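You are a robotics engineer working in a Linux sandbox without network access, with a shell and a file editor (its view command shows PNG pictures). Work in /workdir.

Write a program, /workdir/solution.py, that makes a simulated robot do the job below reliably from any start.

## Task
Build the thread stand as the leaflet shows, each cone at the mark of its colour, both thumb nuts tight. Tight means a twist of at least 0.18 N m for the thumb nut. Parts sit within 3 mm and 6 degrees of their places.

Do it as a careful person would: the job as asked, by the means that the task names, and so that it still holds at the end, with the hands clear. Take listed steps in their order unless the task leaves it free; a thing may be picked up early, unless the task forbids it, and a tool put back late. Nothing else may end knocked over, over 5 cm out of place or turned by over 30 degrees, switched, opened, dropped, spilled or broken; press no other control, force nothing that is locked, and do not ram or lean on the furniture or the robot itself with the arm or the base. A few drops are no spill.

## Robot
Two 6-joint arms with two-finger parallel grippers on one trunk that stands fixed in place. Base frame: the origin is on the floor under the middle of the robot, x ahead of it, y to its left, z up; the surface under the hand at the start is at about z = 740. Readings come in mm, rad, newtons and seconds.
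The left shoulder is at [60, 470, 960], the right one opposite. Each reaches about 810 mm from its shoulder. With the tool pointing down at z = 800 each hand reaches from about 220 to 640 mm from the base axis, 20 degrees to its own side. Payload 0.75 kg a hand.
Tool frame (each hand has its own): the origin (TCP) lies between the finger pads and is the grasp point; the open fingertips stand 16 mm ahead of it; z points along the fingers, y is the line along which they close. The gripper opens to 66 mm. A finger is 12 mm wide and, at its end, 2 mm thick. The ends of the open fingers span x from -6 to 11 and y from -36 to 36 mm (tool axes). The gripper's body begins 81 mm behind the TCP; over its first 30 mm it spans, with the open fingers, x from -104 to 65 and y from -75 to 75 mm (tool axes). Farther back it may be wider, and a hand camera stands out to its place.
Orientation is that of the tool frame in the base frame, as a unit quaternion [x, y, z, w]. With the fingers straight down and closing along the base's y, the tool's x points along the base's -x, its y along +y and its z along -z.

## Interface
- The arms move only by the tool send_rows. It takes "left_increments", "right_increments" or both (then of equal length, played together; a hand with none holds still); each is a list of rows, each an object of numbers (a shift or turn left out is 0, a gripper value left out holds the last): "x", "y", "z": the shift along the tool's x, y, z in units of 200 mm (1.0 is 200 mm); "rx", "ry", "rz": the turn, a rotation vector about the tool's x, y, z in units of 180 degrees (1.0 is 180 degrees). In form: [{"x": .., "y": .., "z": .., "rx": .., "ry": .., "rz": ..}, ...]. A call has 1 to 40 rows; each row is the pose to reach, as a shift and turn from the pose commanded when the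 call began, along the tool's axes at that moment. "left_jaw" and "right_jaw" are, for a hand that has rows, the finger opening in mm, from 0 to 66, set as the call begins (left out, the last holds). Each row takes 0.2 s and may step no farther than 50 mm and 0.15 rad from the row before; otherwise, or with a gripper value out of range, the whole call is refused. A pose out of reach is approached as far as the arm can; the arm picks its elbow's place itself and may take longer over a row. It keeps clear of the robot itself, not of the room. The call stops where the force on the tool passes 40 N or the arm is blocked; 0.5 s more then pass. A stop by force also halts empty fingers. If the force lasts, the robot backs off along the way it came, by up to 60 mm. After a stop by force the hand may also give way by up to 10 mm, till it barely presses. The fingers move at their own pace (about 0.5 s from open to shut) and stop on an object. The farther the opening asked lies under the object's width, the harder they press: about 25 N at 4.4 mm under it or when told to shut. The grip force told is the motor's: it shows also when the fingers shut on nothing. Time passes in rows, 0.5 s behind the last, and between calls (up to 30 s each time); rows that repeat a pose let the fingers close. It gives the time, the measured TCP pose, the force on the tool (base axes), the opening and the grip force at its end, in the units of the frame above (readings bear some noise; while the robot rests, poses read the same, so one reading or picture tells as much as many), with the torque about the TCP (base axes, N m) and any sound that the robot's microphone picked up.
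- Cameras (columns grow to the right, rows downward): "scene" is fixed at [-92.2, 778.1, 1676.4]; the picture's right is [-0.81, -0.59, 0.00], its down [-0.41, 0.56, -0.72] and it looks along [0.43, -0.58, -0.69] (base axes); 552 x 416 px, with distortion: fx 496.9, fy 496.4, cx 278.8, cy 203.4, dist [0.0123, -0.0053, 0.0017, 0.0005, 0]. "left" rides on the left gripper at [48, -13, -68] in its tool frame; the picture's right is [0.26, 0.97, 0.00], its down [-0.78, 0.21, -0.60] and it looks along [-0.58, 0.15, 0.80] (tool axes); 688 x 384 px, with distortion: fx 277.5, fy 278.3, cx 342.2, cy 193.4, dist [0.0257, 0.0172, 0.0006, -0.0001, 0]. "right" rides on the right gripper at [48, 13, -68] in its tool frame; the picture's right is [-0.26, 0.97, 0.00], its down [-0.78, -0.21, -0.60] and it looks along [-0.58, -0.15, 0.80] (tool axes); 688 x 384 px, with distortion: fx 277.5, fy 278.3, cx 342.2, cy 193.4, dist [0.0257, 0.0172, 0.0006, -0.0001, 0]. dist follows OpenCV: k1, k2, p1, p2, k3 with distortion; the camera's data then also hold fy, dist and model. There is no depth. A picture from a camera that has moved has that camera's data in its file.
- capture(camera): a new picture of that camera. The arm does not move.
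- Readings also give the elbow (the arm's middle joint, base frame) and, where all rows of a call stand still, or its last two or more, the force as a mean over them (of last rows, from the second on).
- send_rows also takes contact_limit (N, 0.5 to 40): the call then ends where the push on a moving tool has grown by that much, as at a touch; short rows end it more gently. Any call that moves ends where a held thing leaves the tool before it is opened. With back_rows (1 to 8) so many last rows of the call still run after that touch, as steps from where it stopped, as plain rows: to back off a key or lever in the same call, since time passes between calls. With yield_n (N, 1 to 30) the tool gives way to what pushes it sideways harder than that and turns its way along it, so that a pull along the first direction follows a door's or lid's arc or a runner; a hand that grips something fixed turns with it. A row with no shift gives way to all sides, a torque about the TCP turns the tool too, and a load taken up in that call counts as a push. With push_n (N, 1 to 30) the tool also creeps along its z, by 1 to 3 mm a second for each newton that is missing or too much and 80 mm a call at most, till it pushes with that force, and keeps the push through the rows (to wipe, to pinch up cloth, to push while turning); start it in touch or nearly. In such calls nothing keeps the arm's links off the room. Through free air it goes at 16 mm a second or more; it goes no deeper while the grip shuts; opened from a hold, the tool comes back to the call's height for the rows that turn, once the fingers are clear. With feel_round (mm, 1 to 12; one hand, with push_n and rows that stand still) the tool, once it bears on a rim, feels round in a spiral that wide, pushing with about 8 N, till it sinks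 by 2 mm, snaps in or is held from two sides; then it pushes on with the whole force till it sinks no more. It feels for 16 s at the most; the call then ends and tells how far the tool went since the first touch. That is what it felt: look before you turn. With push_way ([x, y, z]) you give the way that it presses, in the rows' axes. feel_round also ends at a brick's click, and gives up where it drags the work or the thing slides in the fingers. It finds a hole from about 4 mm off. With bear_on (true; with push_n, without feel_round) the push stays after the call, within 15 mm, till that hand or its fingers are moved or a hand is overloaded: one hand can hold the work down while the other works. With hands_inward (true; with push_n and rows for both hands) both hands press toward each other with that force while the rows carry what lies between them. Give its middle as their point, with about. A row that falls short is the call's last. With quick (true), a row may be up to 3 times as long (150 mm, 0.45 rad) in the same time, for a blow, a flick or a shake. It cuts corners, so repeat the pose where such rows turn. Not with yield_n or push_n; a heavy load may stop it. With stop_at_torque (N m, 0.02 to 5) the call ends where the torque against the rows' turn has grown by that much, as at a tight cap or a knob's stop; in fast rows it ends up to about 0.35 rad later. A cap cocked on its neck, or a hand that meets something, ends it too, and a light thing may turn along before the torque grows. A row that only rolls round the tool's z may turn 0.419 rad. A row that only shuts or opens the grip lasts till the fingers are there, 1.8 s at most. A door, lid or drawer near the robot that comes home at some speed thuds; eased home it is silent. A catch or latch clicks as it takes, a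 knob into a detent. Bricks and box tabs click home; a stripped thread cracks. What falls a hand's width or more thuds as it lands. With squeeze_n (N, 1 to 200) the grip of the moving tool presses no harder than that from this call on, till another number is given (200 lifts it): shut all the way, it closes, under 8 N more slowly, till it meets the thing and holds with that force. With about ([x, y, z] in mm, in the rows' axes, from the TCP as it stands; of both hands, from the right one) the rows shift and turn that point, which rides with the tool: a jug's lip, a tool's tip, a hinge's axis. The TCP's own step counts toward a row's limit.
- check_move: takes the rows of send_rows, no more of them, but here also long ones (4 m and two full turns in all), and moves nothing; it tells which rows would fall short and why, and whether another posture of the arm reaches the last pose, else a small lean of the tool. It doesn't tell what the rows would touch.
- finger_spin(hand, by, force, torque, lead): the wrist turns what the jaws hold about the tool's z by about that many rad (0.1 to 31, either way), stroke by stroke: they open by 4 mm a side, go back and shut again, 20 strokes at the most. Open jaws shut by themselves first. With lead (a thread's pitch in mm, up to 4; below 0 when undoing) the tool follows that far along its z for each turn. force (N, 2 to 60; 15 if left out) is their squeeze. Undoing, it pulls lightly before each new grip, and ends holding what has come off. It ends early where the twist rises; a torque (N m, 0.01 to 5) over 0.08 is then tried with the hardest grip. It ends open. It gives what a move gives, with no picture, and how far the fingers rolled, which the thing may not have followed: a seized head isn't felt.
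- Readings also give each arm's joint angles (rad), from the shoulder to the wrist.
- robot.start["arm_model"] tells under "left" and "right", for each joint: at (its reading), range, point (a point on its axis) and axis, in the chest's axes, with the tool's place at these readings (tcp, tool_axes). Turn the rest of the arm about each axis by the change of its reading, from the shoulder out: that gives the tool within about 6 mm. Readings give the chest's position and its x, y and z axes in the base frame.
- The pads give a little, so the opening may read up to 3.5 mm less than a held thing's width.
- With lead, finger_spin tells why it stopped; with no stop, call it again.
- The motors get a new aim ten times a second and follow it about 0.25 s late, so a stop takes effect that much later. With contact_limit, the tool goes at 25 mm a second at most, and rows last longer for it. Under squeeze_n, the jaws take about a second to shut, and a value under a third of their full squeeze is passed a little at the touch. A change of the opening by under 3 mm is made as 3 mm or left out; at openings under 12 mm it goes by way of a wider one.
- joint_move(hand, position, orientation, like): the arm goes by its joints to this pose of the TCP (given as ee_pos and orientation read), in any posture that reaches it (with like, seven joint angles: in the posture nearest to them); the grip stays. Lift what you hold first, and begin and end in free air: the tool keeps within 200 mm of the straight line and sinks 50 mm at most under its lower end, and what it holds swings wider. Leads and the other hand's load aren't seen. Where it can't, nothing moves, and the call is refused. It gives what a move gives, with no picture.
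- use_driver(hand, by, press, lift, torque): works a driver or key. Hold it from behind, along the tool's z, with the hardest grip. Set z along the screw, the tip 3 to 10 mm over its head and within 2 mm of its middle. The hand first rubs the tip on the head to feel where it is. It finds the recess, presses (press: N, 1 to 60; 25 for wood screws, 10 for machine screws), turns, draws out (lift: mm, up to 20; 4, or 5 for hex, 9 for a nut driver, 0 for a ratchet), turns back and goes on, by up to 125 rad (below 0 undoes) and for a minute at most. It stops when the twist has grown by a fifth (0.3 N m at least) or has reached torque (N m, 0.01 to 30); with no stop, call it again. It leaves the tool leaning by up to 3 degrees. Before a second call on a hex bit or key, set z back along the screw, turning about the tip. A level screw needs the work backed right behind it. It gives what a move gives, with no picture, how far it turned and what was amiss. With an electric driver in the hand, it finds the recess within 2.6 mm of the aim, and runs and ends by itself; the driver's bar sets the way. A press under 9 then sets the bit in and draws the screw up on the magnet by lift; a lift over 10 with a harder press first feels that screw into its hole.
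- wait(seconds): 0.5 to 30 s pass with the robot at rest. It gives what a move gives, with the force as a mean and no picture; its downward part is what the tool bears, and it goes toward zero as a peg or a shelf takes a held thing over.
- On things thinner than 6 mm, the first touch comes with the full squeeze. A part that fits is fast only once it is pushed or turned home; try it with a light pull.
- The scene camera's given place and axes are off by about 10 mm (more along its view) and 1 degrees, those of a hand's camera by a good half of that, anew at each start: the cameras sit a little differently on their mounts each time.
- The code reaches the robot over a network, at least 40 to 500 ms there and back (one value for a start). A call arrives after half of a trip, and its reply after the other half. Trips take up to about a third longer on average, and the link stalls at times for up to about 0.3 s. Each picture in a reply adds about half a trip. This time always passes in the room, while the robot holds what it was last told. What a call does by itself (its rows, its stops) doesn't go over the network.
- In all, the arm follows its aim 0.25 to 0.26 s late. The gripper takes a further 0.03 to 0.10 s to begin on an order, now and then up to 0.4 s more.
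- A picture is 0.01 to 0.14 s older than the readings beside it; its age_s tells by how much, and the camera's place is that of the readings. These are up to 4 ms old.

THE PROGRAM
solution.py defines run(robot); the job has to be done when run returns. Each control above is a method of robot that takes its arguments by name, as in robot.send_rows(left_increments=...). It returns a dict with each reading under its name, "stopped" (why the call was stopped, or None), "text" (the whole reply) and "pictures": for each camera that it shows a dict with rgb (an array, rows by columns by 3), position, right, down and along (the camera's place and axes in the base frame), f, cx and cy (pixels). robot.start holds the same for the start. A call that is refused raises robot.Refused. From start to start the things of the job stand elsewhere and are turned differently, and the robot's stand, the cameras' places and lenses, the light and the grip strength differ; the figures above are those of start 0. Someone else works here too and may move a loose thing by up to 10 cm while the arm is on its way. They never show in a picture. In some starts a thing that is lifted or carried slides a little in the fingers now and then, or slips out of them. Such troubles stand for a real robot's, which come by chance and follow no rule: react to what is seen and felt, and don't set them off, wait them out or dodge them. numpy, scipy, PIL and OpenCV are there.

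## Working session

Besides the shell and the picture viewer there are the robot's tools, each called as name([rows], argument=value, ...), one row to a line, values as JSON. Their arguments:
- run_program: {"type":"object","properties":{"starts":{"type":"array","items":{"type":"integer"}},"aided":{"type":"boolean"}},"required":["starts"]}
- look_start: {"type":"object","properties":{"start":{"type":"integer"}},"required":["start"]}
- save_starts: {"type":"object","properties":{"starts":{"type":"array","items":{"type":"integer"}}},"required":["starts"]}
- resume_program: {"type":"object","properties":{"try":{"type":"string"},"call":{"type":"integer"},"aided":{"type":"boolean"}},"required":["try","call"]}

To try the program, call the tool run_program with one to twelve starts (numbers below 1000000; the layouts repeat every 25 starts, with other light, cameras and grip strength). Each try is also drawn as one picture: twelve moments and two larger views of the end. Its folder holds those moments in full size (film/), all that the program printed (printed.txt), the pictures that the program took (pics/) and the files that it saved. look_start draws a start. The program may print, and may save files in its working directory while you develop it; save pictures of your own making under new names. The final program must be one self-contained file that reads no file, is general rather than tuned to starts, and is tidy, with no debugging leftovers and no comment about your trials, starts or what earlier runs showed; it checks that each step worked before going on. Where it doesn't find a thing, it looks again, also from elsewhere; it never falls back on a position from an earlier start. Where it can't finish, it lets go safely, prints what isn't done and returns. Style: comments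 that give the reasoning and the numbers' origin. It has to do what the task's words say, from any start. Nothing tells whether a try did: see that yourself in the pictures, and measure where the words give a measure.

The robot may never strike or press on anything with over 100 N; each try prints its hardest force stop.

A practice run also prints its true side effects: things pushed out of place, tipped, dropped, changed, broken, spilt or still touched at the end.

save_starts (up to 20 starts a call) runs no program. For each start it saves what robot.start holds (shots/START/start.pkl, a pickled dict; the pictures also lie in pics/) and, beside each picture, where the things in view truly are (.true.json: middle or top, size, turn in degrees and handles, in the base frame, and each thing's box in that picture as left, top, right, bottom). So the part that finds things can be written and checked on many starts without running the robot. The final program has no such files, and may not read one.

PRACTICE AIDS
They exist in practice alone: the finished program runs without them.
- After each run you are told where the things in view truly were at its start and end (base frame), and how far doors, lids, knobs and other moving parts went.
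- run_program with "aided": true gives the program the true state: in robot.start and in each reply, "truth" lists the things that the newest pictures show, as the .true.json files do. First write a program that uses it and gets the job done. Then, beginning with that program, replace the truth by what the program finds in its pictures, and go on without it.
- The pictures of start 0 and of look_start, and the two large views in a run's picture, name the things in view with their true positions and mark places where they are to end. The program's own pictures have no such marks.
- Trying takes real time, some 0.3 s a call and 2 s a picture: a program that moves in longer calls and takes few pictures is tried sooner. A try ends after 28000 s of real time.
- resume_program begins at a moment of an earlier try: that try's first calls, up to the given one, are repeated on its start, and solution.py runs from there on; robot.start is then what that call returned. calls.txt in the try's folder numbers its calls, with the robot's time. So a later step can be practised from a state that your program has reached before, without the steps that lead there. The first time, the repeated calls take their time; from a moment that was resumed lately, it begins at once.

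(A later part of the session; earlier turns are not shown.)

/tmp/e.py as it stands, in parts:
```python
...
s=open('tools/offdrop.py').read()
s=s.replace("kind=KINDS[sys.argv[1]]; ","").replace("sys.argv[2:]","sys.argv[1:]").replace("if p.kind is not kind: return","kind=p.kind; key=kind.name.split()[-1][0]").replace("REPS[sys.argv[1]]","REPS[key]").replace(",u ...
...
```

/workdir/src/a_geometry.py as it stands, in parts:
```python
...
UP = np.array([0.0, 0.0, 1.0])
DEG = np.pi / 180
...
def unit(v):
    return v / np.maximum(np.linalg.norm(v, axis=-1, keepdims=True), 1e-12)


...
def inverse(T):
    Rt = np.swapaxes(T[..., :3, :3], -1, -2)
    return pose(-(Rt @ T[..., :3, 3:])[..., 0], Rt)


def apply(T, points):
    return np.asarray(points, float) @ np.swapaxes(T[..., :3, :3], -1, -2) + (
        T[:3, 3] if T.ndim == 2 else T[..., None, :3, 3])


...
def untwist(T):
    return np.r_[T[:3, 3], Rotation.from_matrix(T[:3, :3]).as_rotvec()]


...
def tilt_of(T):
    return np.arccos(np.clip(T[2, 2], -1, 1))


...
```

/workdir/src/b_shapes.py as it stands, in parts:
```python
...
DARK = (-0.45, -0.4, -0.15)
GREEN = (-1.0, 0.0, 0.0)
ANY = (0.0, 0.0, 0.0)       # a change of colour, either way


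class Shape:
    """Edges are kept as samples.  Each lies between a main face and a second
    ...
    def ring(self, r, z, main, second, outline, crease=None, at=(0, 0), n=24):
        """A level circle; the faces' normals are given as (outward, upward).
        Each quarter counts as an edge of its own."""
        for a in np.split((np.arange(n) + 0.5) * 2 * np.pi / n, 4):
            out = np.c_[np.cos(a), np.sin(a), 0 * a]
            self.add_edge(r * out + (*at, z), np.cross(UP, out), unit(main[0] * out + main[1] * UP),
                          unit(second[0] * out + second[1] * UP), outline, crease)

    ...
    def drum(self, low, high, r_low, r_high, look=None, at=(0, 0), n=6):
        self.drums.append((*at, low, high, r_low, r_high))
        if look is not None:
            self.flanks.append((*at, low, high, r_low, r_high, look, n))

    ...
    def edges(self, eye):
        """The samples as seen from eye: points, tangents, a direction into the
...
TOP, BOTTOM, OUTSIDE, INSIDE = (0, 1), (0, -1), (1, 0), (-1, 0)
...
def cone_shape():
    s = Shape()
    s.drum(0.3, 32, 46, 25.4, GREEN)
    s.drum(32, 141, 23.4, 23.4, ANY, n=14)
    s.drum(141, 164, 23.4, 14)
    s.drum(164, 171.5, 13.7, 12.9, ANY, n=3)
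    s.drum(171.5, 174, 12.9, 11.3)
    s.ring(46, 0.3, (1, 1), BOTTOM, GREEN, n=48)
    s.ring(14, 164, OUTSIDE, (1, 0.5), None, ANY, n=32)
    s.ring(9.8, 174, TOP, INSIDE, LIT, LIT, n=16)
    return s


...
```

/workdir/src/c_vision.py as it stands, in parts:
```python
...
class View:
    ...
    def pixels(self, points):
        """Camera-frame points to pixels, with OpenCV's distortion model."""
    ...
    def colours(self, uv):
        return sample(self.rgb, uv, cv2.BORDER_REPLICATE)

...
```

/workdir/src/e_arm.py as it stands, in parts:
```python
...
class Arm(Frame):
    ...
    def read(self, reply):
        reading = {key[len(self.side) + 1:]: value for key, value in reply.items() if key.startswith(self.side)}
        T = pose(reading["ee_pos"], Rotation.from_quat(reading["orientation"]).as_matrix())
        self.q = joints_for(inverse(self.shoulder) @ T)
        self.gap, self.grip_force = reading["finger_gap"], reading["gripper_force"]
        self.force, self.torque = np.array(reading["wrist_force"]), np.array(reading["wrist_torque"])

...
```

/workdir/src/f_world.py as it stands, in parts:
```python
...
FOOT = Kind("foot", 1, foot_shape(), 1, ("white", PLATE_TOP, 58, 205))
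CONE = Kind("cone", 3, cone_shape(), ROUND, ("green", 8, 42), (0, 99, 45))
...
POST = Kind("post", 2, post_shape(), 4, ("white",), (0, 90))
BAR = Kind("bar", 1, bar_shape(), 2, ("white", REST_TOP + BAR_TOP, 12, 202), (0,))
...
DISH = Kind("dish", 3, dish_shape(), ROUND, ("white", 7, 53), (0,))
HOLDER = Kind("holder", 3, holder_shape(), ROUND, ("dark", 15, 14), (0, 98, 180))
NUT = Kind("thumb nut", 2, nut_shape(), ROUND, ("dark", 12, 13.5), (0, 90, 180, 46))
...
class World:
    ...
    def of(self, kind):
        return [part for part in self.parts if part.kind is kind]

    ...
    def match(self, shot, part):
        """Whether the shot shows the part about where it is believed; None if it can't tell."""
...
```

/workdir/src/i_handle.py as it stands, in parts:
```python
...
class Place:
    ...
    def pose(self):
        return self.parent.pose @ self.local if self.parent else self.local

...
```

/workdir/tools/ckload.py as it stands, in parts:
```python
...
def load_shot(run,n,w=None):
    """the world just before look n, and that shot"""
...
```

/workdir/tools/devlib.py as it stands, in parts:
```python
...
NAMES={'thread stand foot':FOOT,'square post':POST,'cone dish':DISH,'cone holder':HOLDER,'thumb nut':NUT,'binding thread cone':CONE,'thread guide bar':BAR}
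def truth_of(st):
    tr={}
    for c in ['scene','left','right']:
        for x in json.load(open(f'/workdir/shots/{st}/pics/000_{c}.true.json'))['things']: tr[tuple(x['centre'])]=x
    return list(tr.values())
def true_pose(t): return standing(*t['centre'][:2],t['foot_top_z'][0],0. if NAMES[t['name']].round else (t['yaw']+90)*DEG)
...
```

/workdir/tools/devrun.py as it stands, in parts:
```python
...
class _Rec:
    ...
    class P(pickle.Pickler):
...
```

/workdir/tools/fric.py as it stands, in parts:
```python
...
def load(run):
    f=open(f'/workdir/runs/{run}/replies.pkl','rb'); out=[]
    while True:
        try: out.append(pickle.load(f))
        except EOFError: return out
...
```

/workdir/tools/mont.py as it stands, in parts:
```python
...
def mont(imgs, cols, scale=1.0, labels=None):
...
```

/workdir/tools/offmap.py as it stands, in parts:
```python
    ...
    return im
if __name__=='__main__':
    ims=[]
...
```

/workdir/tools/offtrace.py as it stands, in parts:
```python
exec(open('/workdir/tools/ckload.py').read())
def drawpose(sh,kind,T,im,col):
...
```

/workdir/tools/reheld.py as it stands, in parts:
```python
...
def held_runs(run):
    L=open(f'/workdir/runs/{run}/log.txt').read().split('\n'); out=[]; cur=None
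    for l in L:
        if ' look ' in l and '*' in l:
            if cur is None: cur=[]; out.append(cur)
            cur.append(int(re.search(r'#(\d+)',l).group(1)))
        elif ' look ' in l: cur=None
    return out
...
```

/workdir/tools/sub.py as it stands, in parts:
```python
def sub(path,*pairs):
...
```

View /workdir/v/a.png

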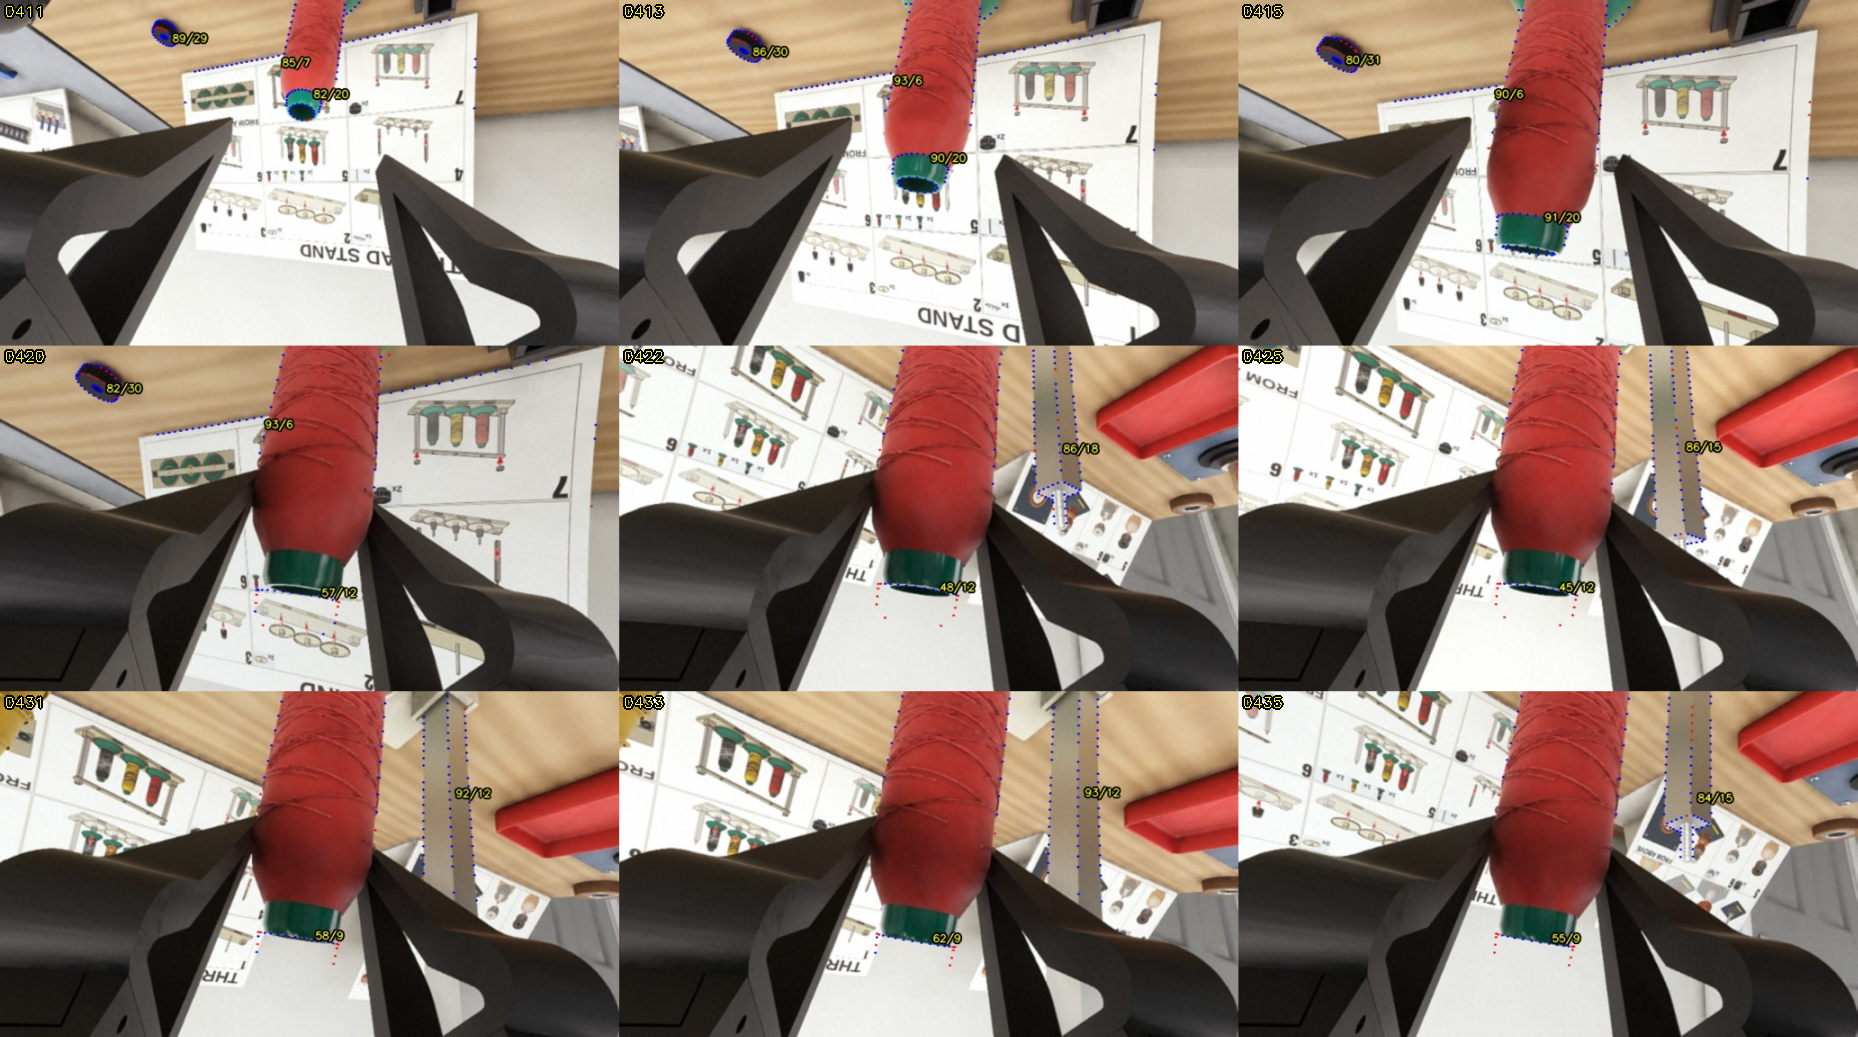

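```bash
cd /workdir; ls -d runs/*/lk | tr '\n' ' '; grep -h COLOURS runs/020_*/log.txt | cut -c1-170 | awk 'NR%3==1' | head -12; cat tools/reps.py; python3 - <<'E'
exec(open('tools/ckload.py').read())
w,sh=load_shot('020_start13',420)
print(sh.truth)
E
```

```text
runs/012_start0/lk runs/012_start3/lk runs/012_start9/lk runs/013_start9/lk runs/014_start9/lk runs/015_start9/lk runs/017_start1/lk runs/017_start2/lk runs/017_start5/lk runs/017_start6/lk runs/017_start7/lk runs/017_start9/lk runs/018_start0/lk runs/018_start1/lk runs/018_start2/lk runs/018_start3/lk runs/018_start4/lk runs/018_start5/lk runs/020_start0/lk runs/020_start10/lk runs/020_start11/lk runs/020_start12/lk runs/020_start13/lk runs/020_start16/lk runs/020_start3/lk runs/020_start4/lk runs/020_start5/lk runs/020_start7/lk runs/020_start8/lk runs/020_start9/lk    COLOURS marks [array([77.93, 21.41, 16.71], dtype=float32), array([101.78,  74.13,  12.36], dtype=float32), array([22.76, 18.88, 15.68], dtype=float32)] cones [array([
   COLOURS marks [array([108.94,  28.6 ,  20.02], dtype=float32), array([112.09,  82.1 ,  15.13], dtype=float32), array([36.65, 29.3 , 20.34], dtype=float32)] cones [arra
   COLOURS marks [array([108.94,  28.6 ,  20.02], dtype=float32), array([112.09,  82.1 ,  15.13], dtype=float32), array([36.65, 29.3 , 20.34], dtype=float32)] cones [arra
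   COLOURS marks [array([77.65, 19.38, 11.53], dtype=float32), array([108.23,  73.95,   8.71], dtype=float32), array([26.53, 17.86, 10.49], dtype=float32)] cones [array([
   COLOURS marks [array([102.23,  23.09,  14.18], dtype=float32), array([183.92, 136.47,  16.6 ], dtype=float32), array([46.34, 33.87, 21.63], dtype=float32)] cones [arra
   COLOURS marks [array([104.84,  23.19,  16.3 ], dtype=float32), array([124.35,  91.53,  11.9 ], dtype=float32), array([29.28, 20.98, 14.56], dtype=float32)] cones [arra
   COLOURS marks [array([95.57, 23.84, 16.05], dtype=float32), array([118.82,  82.21,   8.64], dtype=float32), array([27.11, 20.64, 15.47], dtype=float32)] cones [array([
   COLOURS marks [array([99.55, 26.35, 20.18], dtype=float32), array([120.55,  92.49,  17.99], dtype=float32), array([26.98, 21.6 , 18.27], dtype=float32)] cones [array([
   COLOURS marks [array([95.13, 32.07, 19.86], dtype=float32), array([117.39,  79.57,  12.92], dtype=float32), array([31.64, 23.  , 15.53], dtype=float32)] cones [array([
   COLOURS marks [array([91.14, 27.6 , 18.1 ], dtype=float32), array([116.94,  83.  ,  16.09], dtype=float32), array([22.83, 17.42, 12.53], dtype=float32)] cones [array([
   COLOURS marks [array([101.17,  22.98,  16.15], dtype=float32), array([136.67,  98.37,  15.01], dtype=float32), array([24.16, 18.97, 13.88], dtype=float32)] cones [arra
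   COLOURS marks [array([94.75, 22.21, 15.41], dtype=float32), array([153.01, 109.48,  18.48], dtype=float32), array([26.15, 20.81, 15.73], dtype=float32)] cones [array([
import pickle,sys,numpy as np
def replies(run):
    reps={}; f=open(f'/workdir/runs/{run}/replies.pkl','rb')
    while True:
        try: n,name,kw,o=pickle.load(f)
        except EOFError: return reps
        reps[n]=(name,kw,o)
[{'name': 'thread stand foot', 'centre': [444.0, 164.0, 797.0], 'size': [410.0, 116.0, 115.0], 'yaw': -88.0, 'tilt': 0, 'foot_top_z': [740.0, 855.0]}, {'name': 'square post', 'centre': [451.0, -23.0, 874.0], 'size': [16.0, 16.0, 237.0], 'yaw': -178.0, 'tilt': 0, 'foot_top_z': [756.0, 993.0]}, {'name': 'square post', 'centre': [436.0, 351.0, 874.0], 'size': [16.0, 16.0, 237.0], 'yaw': -88.0, 'tilt': 0, 'foot_top_z': [756.0, 993.0]}, {'name': 'cone dish', 'centre': [444.0, 164.0, 766.0], 'size': [108.0, 108.0, 21.0], 'yaw': 49.0, 'tilt': 0, 'foot_top_z': [756.0, 777.0]}, {'name': 'cone holder', 'centre': [440.0, 274.0, 794.0], 'size': [30.0, 30.0, 34.0], 'yaw': -12.0, 'tilt': 0, 'foot_top_z': [777.0, 811.0]}, {'name': 'binding thread cone', 'centre': [567.0, 217.0, 832.0], 'size': [94.0, 94.0, 168.0], 'yaw': -102.0, 'tilt': 0, 'foot_top_z': [748.0, 916.0]}, {'name': 'cone dish', 'centre': [439.0, 274.0, 766.0], 'size': [108.0, 108.0, 21.0], 'yaw': 93.0, 'tilt': 0, 'foot_top_z': [756.0, 777.0]}, {'name': 'cone holder', 'centre': [448.0, 54.0, 794.0], 'size': [30.0, 30.0, 34.0], 'yaw': -106.0, 'tilt': 0, 'foot_top_z': [777.0, 811.0]}, {'name': 'binding thread cone', 'centre': [444.0, 164.0, 843.0], 'size': [94.0, 94.0, 168.0], 'yaw': -177.0, 'tilt': 0, 'foot_top_z': [759.0, 927.0]}, {'name': 'cone dish', 'centre': [448.0, 55.0, 766.0], 'size': [108.0, 108.0, 21.0], 'yaw': 19.0, 'tilt':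 0, 'foot_top_z': [756.0, 777.0]}, {'name': 'cone holder', 'centre': [444.0, 164.0, 794.0], 'size': [30.0, 30.0, 34.0], 'yaw': 65.0, 'tilt': 0, 'foot_top_z': [777.0, 811.0]}, {'name': 'binding thread cone', 'centre': [450.0, 54.0, 843.0], 'size': [94.0, 94.0, 168.0], 'yaw': -32.0, 'tilt': 0, 'foot_top_z': [759.0, 927.0]}, {'name': 'thread guide bar', 'centre': [287.0, 174.0, 758.0], 'size': [404.0, 24.0, 8.0], 'yaw': -89.0, 'tilt': 0, 'foot_top_z': [754.0, 762.0]}, {'name': 'thumb nut', 'centre': [576.0, -8.0, 749.0], 'size': [28.0, 28.0, 19.0], 'yaw': 176.0, 'tilt': 0, 'foot_top_z': [740.0, 759.0]}, {'name': 'thumb nut', 'centre': [353.0, 27.0, 749.0], 'size': [28.0, 28.0, 19.0], 'yaw': -118.0, 'tilt': 0, 'foot_top_z': [740.0, 759.0]}, {'name': 'post holder', 'centre': [577.0, 322.0, 756.0], 'size': [100.0, 44.0, 32.0], 'yaw': 5.0, 'tilt': 0, 'foot_top_z': [740.0, 772.0]}]
```

```bash
cd /workdir; cat > tools/episodes.py <<'E'
"""lists the looks taken with a part in the fingers, grouped by grip"""
exec(open('/workdir/tools/ckload.py').read())
import re
def episodes(run):
    out=[]; cur=None
    for line in open(f'/workdir/runs/{run}/log.txt'):
        if ' PICK ' in line: cur=None
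        m=re.match(r'\s+#(\d+) t\d+ (\w) look cpu [\d.]+:(.*)',line)
        if m and '*' in m[3]:
            if cur is None: cur=[]; out.append(cur)
            cur.append(int(m[1]))
    return out
def true_of(sh,part,off):
    m=apply(part.pose,part.kind.middle)
    c=[t for t in sh.truth or [] if NAMES.get(t['name']) is part.kind]
    t=min(c,key=lambda t:np.linalg.norm((t['centre']+off-m)*(1,1,.5)),default=None)
    return t if t and np.linalg.norm(t['centre']+off-m)<80 else None
def gauge(w,run):
    st=int(run.split('start')[-1])%25
    t=[t for t in truth_of(st) if NAMES.get(t['name']) is FOOT][0]
    return w.foot.pose@inverse(true_pose(t))
MID={CONE:84,POST:118.5,DISH:10.3,HOLDER:17,NUT:9.3,BAR:4}
def error(w,sh,part,G):
    t=true_of(sh,part,apply(G,np.array([440,100,800.]))-(440,100,800))
    if not t: return None
    return np.r_[apply(part.pose,MID[part.kind]*UP)-apply(G,np.array(t['centre'])),tilt_of(part.pose)/DEG,t['tilt']]
if __name__=='__main__':
    for run in sys.argv[1:]:
        for ep in episodes(run):
            try: w,sh=load_shot(run,ep[0])
            except Exception as e: print(run,ep[0],e); continue
            arm=sh.arm; part=arm.load; G=gauge(w,run); s=''; last=None; big=False
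            for n in ep:
                w1,s1=load_shot(run,n); a1=s1.arm; p1=a1.load
                if p1 is None: continue
                # the grip as first believed, turned as the later belief has it
                A=part.local; T=p1.local
                cand=A@part.kind.turns; k=np.argmin([np.linalg.norm(untwist(inverse(c)@T)[3:]) for c in cand]); p1.local=cand[k]
                e=error(w1,s1,p1,G)
                if e is None: continue
                if last is None or np.abs(e-last).max()>2.5: s+=f' #{n}{e.round().astype(int)}'.replace('  ',' '); last=e
                big|=np.linalg.norm(e[:3])>4
            if big: print(run[:3],run.split('start')[-1],part.kind.name,'f',arm.grip_force,s[:260])
E
OMP_NUM_THREADS=1 python3 tools/episodes.py $(ls runs | grep "^020") 2>&1 | cut -c1-300
```

```text
020 0 holder f 24.9  #256[-4 2 0 0 0]
020 0 cone f 24.8  #408[-4 -2 0 0 0] #410[-1 -1 0 0 0]
020 10 holder f 20.0  #170[-2 2 -1 0 0]
020 10 post f 19.6  #326[0 0 0 1 0] #328[ 1 -10 21  1  6] #335[ 0 -16 21  6  8] #341[ -1 -21 21 11  9] #344[ -1 -19 23 19  3]
020 10 cone f 20.2  #397[ 0 -1 -1 1 0] #408[ 3 -1 -7 4 5] #412[ 6 -2 -8 5 4] #414[ 5 -2 -8 6 0] #423[ 9 -7 -11  8  6] #425[ 10 -13 -10 14  6] #427[ 8 -10 -10 14  2] #429[ 11 -8 -10 13  1]
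020 10 cone f 20.0  #447[-1 -2 -1 0 0] #458[ 1 1 -3 3 2] #460[ 3 1 -2 6 2] #462[-1 3 -2 5 8] #464[-1 3 -2 5 2] #473[ 1 3 -6 7 3] #479[-3 1 -7 7 0]
020 10 cone f 19.8  #496[-1 -2 -1 1 0] #498[-2 1 -1 1 1] #507[ 1 0 -6 3 4] #509[ 4 0 -8 7 4] #516[ 4 0 -7 6 7] #522[ 8 -1 -7 14 2] #524[10 0 -9 18 2] #528[-1 10 -7 18 2]
020 10 cone f 20.1  #546[-1 -1 0 0 0] #558[ 0 -2 -1 3 1] #560[ 4 -5 -4 7 3] #564[ 5 -1 -4 8 1] #575[ 8 -2 -6 10 3] #579[ 4 -10 -5  9  3]
020 10 cone f 19.5  #597[-2 -2 0 0 0] #602[-2 2 3 1 1] #608[ 1 3 -3 3 3] #610[ 5 3 -3 7 2] #627[ 9 2 -7 13 2] #631[ 2 8 -3 11 3] #634[ 2 8 -4 9 0]
020 13 dish f 23.9  #64[-1 1 0 0 0] #66[1 0 5 0 1]
020 13 cone f 23.2  #420[ 2 -2 17 0 0] #425[ 1 -1 17 3 3] #431[ 5 1 16 5 0] #433[ 7 1 16 7 0] #446[ 9 2 21 11 0] #448[11 2 20 14 0] #453[-4 -5 24 18 5] #456[-6 -8 23 16 0] #462[ 4 -10 24 19  3] #465[ 5 -14 23 21  0] #471[-10 -2 25 27  5] #474[-16 -4 24 27  0] #481[ 3 17 23 31 4]
020 16 dish f 32.9  #31[ 4 -16  0  1  1] #34[ 1 -17  1  0  1] #71[ 1 -17  4  1  4] #76[ 1 -17  4  5  0] #105[ 1 -16  3  5  3] #117[ 1 -16  4  8  1] #188[ 2 -17  1  8  0] #257[ 4 -14  2 10  2]
020 16 dish f 33.1  #322[ 3 -12 -1  1  1] #324[ -2 -11  2  0  1] #389[ -1 -11  2  5  0] #549[ -1 -10 -1  6  1] #553[ 2 -11 -1  6  1]
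020 3 dish f 28.8  #64[ 1 0 -1 0 0] #67[ 1 -2 6 1 0]
020 3 holder f 28.9  #253[-1 0 -1 0 0] #261[-2 0 2 0 7] #263[-3 0 2 0 11] #269[-3 0 2 10 2]
020 3 cone f 29.2  #450[-3 -2 0 1 0] #452[-2 1 4 1 0] #478[ 1 -2 4 7 0] #484[ 2 -1 4 5 3] #487[ 4 -1 4 9 0] #500[4 2 4 9 2] #511[ 3 -3 4 9 3] #516[ 5 -3 4 13 1] #550[ 7 -1 4 17 2] #556[ 6 -5 5 16 2] #567[-11 -1  4 17  3] #578[-8 5 3 18 2]
020 4 dish f 24.9  #93[ 0 1 11 1 1] #99[ 1 -1 11 1 8] #105[ 0 0 11 8 0]
020 4 cone f 24.6  #349[-3 0 0 0 0] #351[0 1 4 2 2] #354[0 2 9 1 1] #360[ 3 -3 7 4 3] #366[ 5 -3 8 12 2] #375[10 -9 8 19 3] #377[ 11 -10  7 26  0]
020 5 post f 31.7  #391[ 0 0 -1 0 0] #393[1 0 2 0 0] #402[1 0 1 3 3] #423[3 0 2 5 3]
020 7 thumb nut f 32.6  #638[0 0 0 0 0] #640[-1 -1 2 1 2] #652[-1 0 4 4 0]
```

```bash
cd /workdir; cat > /tmp/prof.py <<'E'
exec(open('tools/episodes.py').read().split("if __name__")[0])
# rectify the silhouettes of cones in close-ups: image sampled in (r, z) of the plane through the axis normal to the view
out=[]
for run in ['020_start0','020_start7','020_start8','020_start9','020_start11','020_start12']:
    for ep in episodes(run):
        w,sh=load_shot(run,ep[0])
        if sh.arm.load.kind is not CONE: continue
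        reps=_RC[run][0]; prev=[k for k in sorted(_RC[run][1]) if k<ep[0]][-1]
        w,sh=load_shot(run,prev); part=min(w.of(CONE),key=lambda p:np.linalg.norm(p.pose[:2,3]-sh.arm.pose[:2,3]))
        w.match(sh,part); T=sh.fits[part].pose; eye=inverse(T)[:3,3]
        z=np.arange(180,120,-0.125); r=np.arange(-30,30,0.125)
        side=unit(np.cross(UP,eye)); P=r[None,:,None]*side+z[:,None,None]*UP
        im=np.clip(sh.view.colours(sh.view.pixels(apply(T,P.reshape(-1,3)).reshape(P.shape)))*sh.view.gain,0,255).astype(np.uint8)[:,:,::-1].copy()
        def draw(pts,col):
            d=pts-eye; n=np.cross(side,UP); t=-(eye@n)/(d@n); Q=eye+t[:,None]*d
            for q in Q: cv2.circle(im,(int((q@side+30)*8),int((180-q[2])*8)),1,col,-1)
        a=np.linspace(0,2*np.pi,80); 
        for rr,zz in ((14,164),(12.9,171.5),(11.3,174),(9.8,174)): draw(np.c_[rr*np.cos(a),rr*np.sin(a),0*a+zz],(255,0,255))
        s=Shape()
        for lo,hi,a0,a1 in ((120,138,23.4,23.4),(138,147,23.4,22),(147,156,22,18.5),(156,164,18.5,14.5)): s.drum(lo,hi,a0,a1,ANY,n=8)
        s.ring(1,0,TOP,OUTSIDE,ANY); p=s.edges(eye)[0]; draw(p[p[:,2]>100],(255,255,0))
        cv2.putText(im,str(eye.round()),(5,470),0,.5,(0,0,0),1); out.append(im)
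cv2.imwrite('v/a.png',mont(out[:12],4))
E
OMP_NUM_THREADS=1 python3 /tmp/prof.py
```

```text
Traceback (most recent call last):
  File "/tmp/prof.py", line 10, in <module>
    w.match(sh,part); T=sh.fits[part].pose; eye=inverse(T)[:3,3]
                        ~~~~~~~^^^^^^
KeyError: <__main__.Part object at 0x7fa2c7eff6a0>
```

View /workdir/v/a.png

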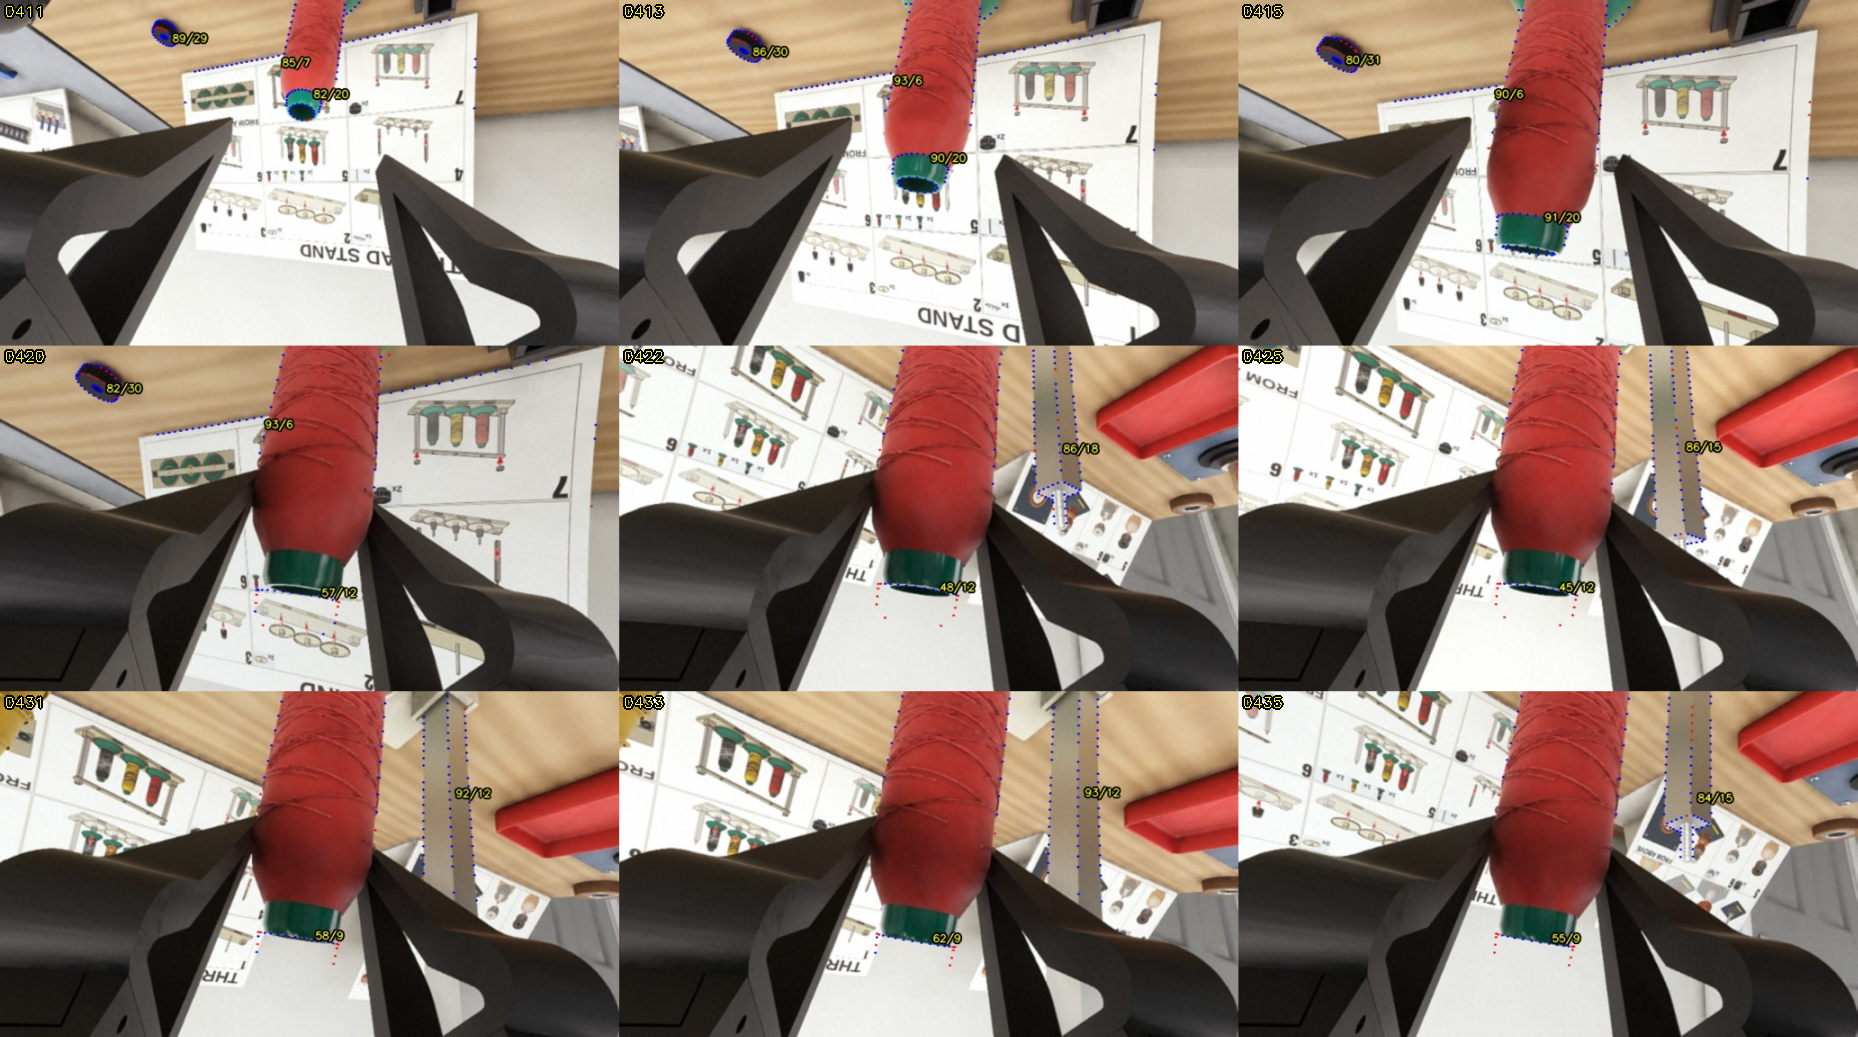

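```bash
cd /workdir; sed -i 's/key=lambda p:np.linalg.norm(p.pose\[:2,3\]-sh.arm.pose\[:2,3\]))/key=lambda p:np.linalg.norm(p.pose[:2,3]-apply(sh.arm.pose,20*UP)[:2]))/; s/w.match(sh,part); T=sh.fits/if not w.match(sh,part): continue\n        T=sh.fits/' /tmp/prof.py; OMP_NUM_THREADS=1 python3 /tmp/prof.py
```

```text
(no output)
```

View /workdir/v/a.png

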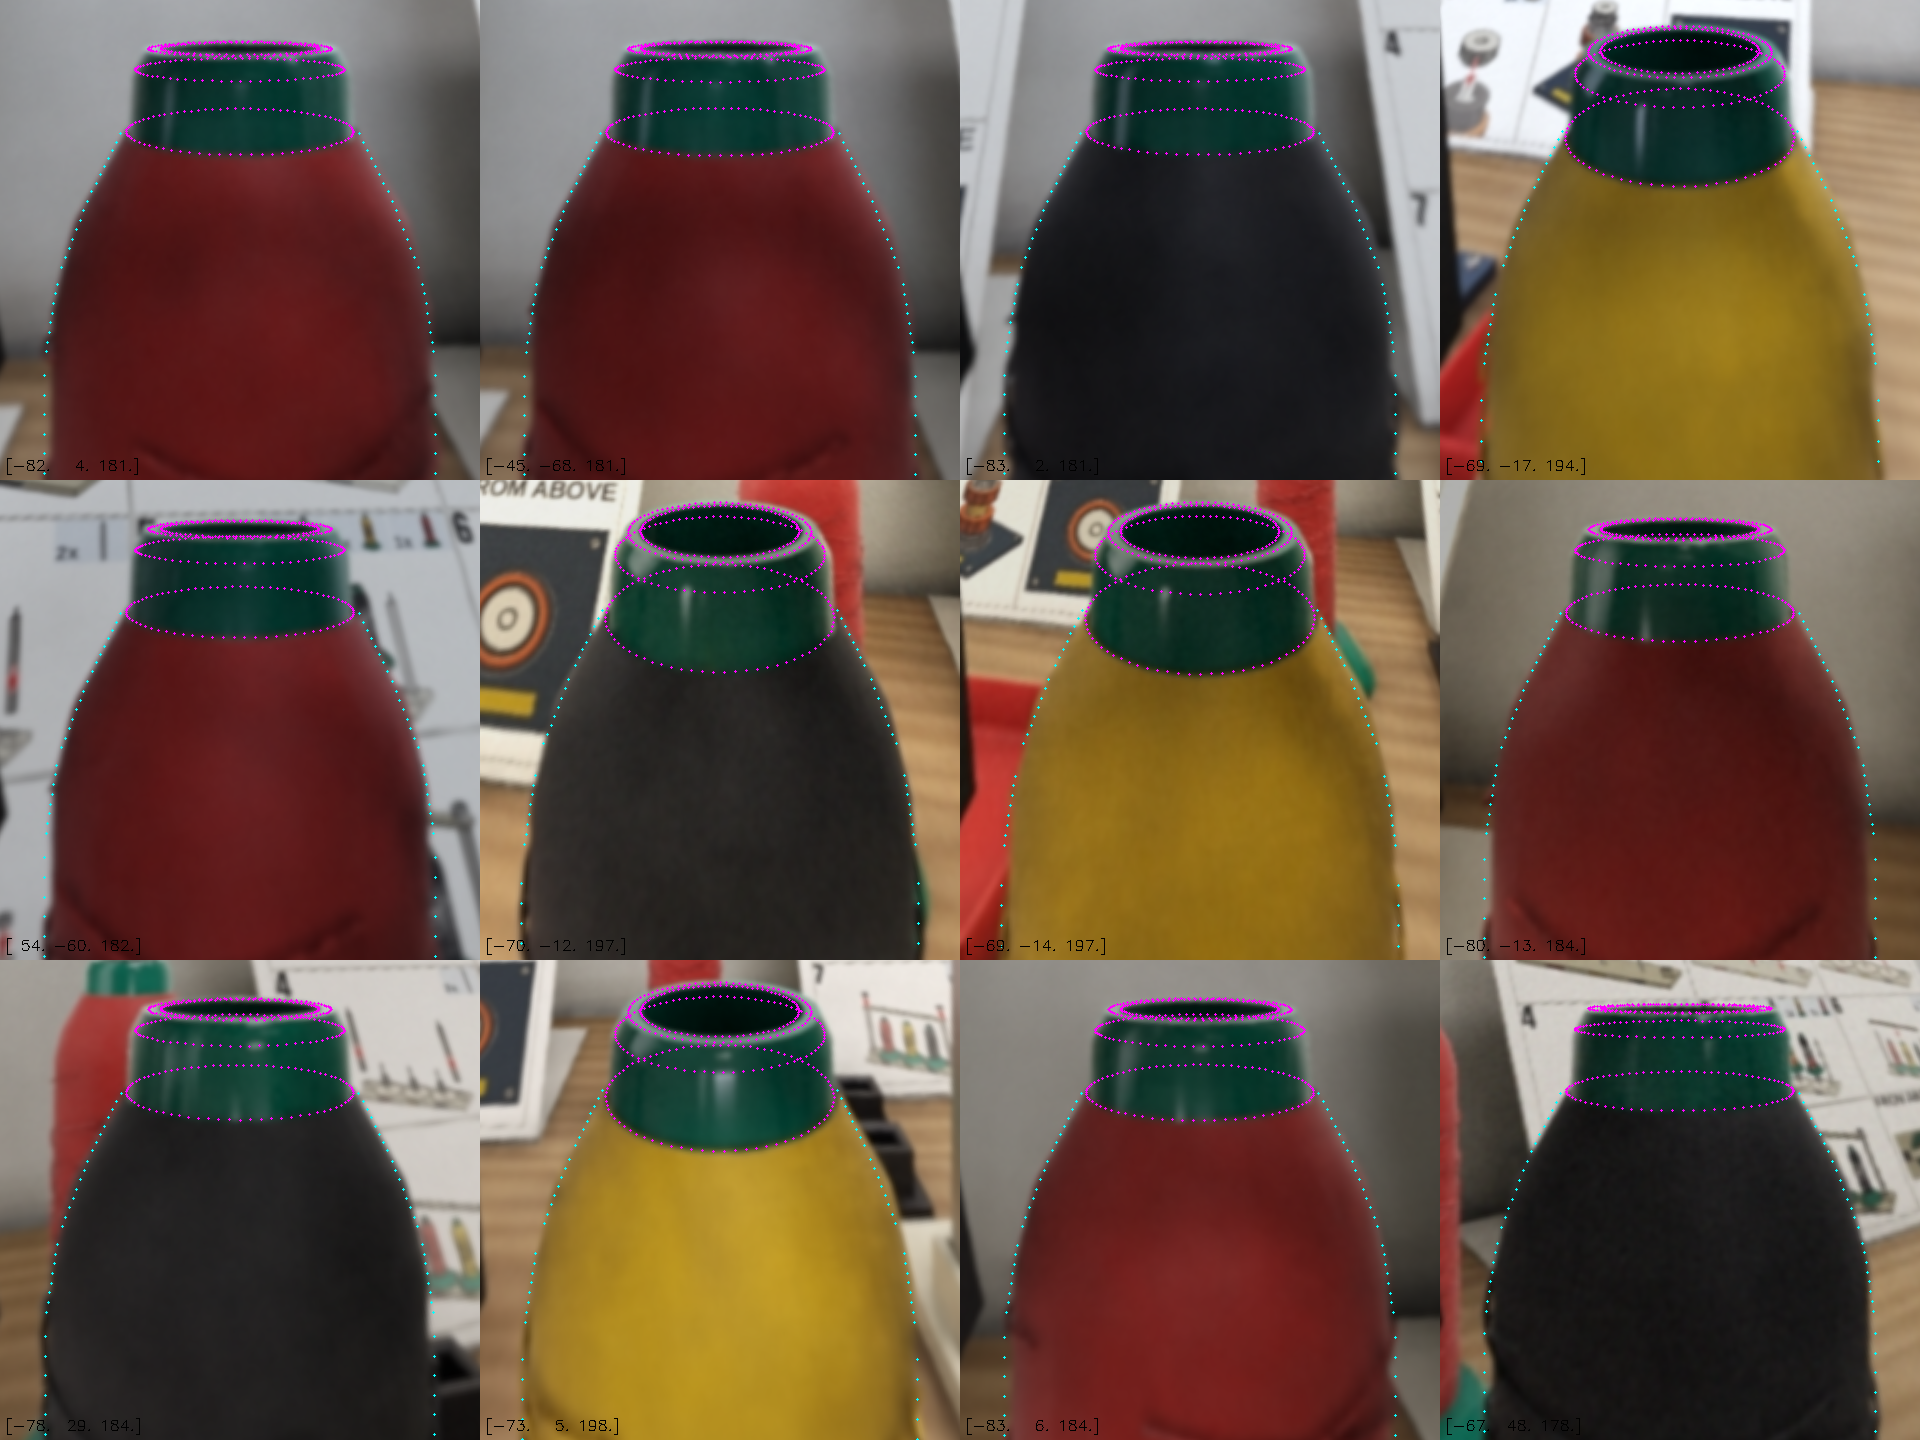

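```bash
cd /workdir; cat > /tmp/prof2.py <<'E'
exec(open('tools/episodes.py').read().split("if __name__")[0])
zs=np.arange(112,174,2.); R=[]
for run in ['020_start0','020_start7','020_start8','020_start9','020_start11','020_start12','020_start13','020_start3','020_start5']:
    for ep in episodes(run):
        w,sh=load_shot(run,ep[0])
        if sh.arm.load.kind is not CONE: continue
        prev=[k for k in sorted(_RC[run][1]) if k<ep[0]][-1]
        w,sh=load_shot(run,prev); part=min(w.of(CONE),key=lambda p:np.linalg.norm(p.pose[:2,3]-apply(sh.arm.pose,20*UP)[:2]))
        if not w.match(sh,part): continue
        T=sh.fits[part].pose; eye=inverse(T)[:3,3]
        if eye[2]>190: continue
        r0=np.interp(zs,(138,147,156,164,171.5,174),(23.4,22,18.5,14,12.9,11.3)); sl=np.gradient(r0,zs)
        for way in (1,-1):
            row=[]
            for z,r,k in zip(zs,r0,sl):
                c=(r+k*(eye[2]-z))/np.hypot(*eye[:2]); a=np.arctan2(eye[1],eye[0])+way*np.arccos(c); out=np.array([np.cos(a),np.sin(a),0])
                t=np.arange(-2,2.01,.1); col=sh.view.colours(sh.view.pixels(apply(T,(r+t)[:,None]*out+z*UP)))
                g=np.linalg.norm(col[4:]-col[:-4],axis=1); row.append(r+t[2:-2][g.argmax()] if g.max()>10 else np.nan)
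            R.append(row)
R=np.array(R); print(len(R)); print(np.c_[zs,np.nanmedian(R,0),np.nanstd(R,0)].T.round(1))
E
OMP_NUM_THREADS=1 python3 /tmp/prof2.py; cat src/a_geometry.py | sed -n 1,95p
```

```text
42
[[112.  114.  116.  118.  120.  122.  124.  126.  128.  130.  132.  134.  136.  138.  140.  142.  144.  146.  148.  150.  152.  154.  156.  158.  160.  162.  164.
  166.  168.  170.  172. ]
 [ 23.5  23.6  23.5  23.6  23.6  23.5  23.5  23.5  23.4  23.4  23.2  22.9  22.9  22.7  22.8  22.7  22.6  22.1  21.6  21.1  20.7  19.8  18.6  17.5  16.4  15.2  14.2
   13.4  13.3  13.2  12.6]
 [  0.5   0.4   0.3   0.4   0.5   0.4   0.4   0.5   0.6   0.7   0.7   0.7   0.5   0.6   0.6   0.4   0.4   0.6   0.4   0.3   0.3   0.3   0.4   0.3   0.3   0.4   0.5
    0.5   0.4   0.5   0.5]]
import contextlib
import itertools

import cv2
import numpy as np
from scipy.sparse.csgraph import dijkstra
from scipy.spatial.distance import cdist
from scipy.spatial.transform import Rotation
from scipy.stats import qmc


# ----------------------------------------------------------------------------
# Poses and the arm's kinematics.  Lengths are mm, angles rad, poses 4 x 4.
# ----------------------------------------------------------------------------

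TABLE_Z = 740.0
UP = np.array([0.0, 0.0, 1.0])
DEG = np.pi / 180

# Link lengths and joint ranges as robot.start["arm_model"] gives them.  Elbow and
# wrist stay bent a little: straight (0.196 and 0 rad), they would lose a freedom.
UPPER_ARM = np.array([59.55, 0.0, 300.0])
FOREARM = 300.0
WRIST_TO_TCP = 199.8
JOINT_LOW = np.array([-3.054, -1.815, 0.27, -3.054, 0.12, -3.054])
JOINT_HIGH = np.array([3.054, 1.222, 3.107, 3.054, 2.199, 3.054])


def unit(v):
    return v / np.maximum(np.linalg.norm(v, axis=-1, keepdims=True), 1e-12)


def wrap(angle, period=2 * np.pi):
    return (angle + period / 2) % period - period / 2


def turn(axis, angle):
    """Rotation matrices about base axis 0, 1 or 2; angle may be an array."""
    c, s = np.cos(angle), np.sin(angle)
    i, j = (axis + 1) % 3, (axis + 2) % 3
    R = np.zeros(np.shape(angle) + (3, 3))
    R[..., axis, axis] = 1
    R[..., i, i], R[..., i, j], R[..., j, i], R[..., j, j] = c, -s, s, c
    return R


def pose(p=(0, 0, 0), R=np.eye(3)):
    p, R = np.asarray(p, float), np.asarray(R)
    T = np.zeros(np.broadcast_shapes(p.shape[:-1], R.shape[:-2]) + (4, 4))
    T[..., :3, :3], T[..., :3, 3], T[..., 3, 3] = R, p, 1
    return T


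def inverse(T):
    Rt = np.swapaxes(T[..., :3, :3], -1, -2)
    return pose(-(Rt @ T[..., :3, 3:])[..., 0], Rt)


def apply(T, points):
    return np.asarray(points, float) @ np.swapaxes(T[..., :3, :3], -1, -2) + (
        T[:3, 3] if T.ndim == 2 else T[..., None, :3, 3])


def twist(v):
    """The pose that lies a small shift v[:3] and turn v[3:] from the origin."""
    return pose(v[:3], Rotation.from_rotvec(v[3:]).as_matrix())


def untwist(T):
    return np.r_[T[:3, 3], Rotation.from_matrix(T[:3, :3]).as_rotvec()]


def adjoint(T):
    """Carries a twist from the frame T to the frame in which T is given."""
    R = T[:3, :3]
    return np.block([[R, np.cross(T[:3, 3], R.T).T], [np.zeros((3, 3)), R]])


def shifted(T, by):
    return pose(T[..., :3, 3] + by, T[..., :3, :3])


def raised(T, height):
    return shifted(T, np.multiply.outer(height, UP))


def backed(T, distance):
    """A tool pose, drawn back along its fingers."""
    return T @ pose(np.multiply.outer(distance, -UP))


def standing(x, y, z, yaw=0.0):
    return pose(np.stack(np.broadcast_arrays(x, y, z), -1), turn(2, yaw))
```

```bash
cd /workdir; cp -r src old/src_020; cat > /tmp/e.py <<'E'
exec(open('tools/sub.py').read())
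sub('src/b_shapes.py',
('''GREEN = (-1.0, 0.0, 0.0)
''','''GREEN = (-1.0, 0.0, 0.0)
TUBE = (-0.8, 0.6, 0.0)     # a cone's green core, even against black thread
'''),
(('    s.drum(32, 141, 23.4','    s.ring(9.8, 174'),'''    s.drum(32, 130, 23.4, 23.4, ANY, n=14)
    s.drum(130, 143, 23.4, 22.7)
    s.drum(143, 152.5, 22.7, 20.6, ANY, n=3)
    s.drum(152.5, 164, 20.6, 14, ANY, n=4)
    s.drum(164, 171.5, 13.5, 13.1, TUBE, n=3)
    s.drum(171.5, 174, 13.1, 11.3)
    s.ring(46, 0.3, (1, 1), BOTTOM, GREEN, n=48)
    s.ring(14, 164, (1, 0.5), OUTSIDE, None, TUBE, n=32)
    s.ring(11.4, 174, TOP, (1, 0.7), TUBE)
'''))
E
cat tools/sub.py; python3 /tmp/e.py; sed -n '/^def cone_shape/,/return s/p' src/b_shapes.py
```

```text
def sub(path,*pairs):
    path='/workdir/'+path; s=open(path).read()
    for a,b in pairs:
        if isinstance(a,tuple):
            assert s.count(a[0])==1,(path,a[0],s.count(a[0])); i=s.index(a[0]); j=s.index(a[1],i) if a[1] else len(s); s=s[:i]+b+s[j:]
        else:
            assert s.count(a)==1,(path,a,s.count(a)); s=s.replace(a,b)
    open(path,'w').write(s)
def cone_shape():
    s = Shape()
    s.drum(0.3, 32, 46, 25.4, GREEN)
    s.drum(32, 130, 23.4, 23.4, ANY, n=14)
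    s.drum(130, 143, 23.4, 22.7)
    s.drum(143, 152.5, 22.7, 20.6, ANY, n=3)
    s.drum(152.5, 164, 20.6, 14, ANY, n=4)
    s.drum(164, 171.5, 13.5, 13.1, TUBE, n=3)
    s.drum(171.5, 174, 13.1, 11.3)
    s.ring(46, 0.3, (1, 1), BOTTOM, GREEN, n=48)
    s.ring(14, 164, (1, 0.5), OUTSIDE, None, TUBE, n=32)
    s.ring(11.4, 174, TOP, (1, 0.7), TUBE)
    s.ring(9.8, 174, TOP, INSIDE, LIT, LIT, n=16)
    return s
```

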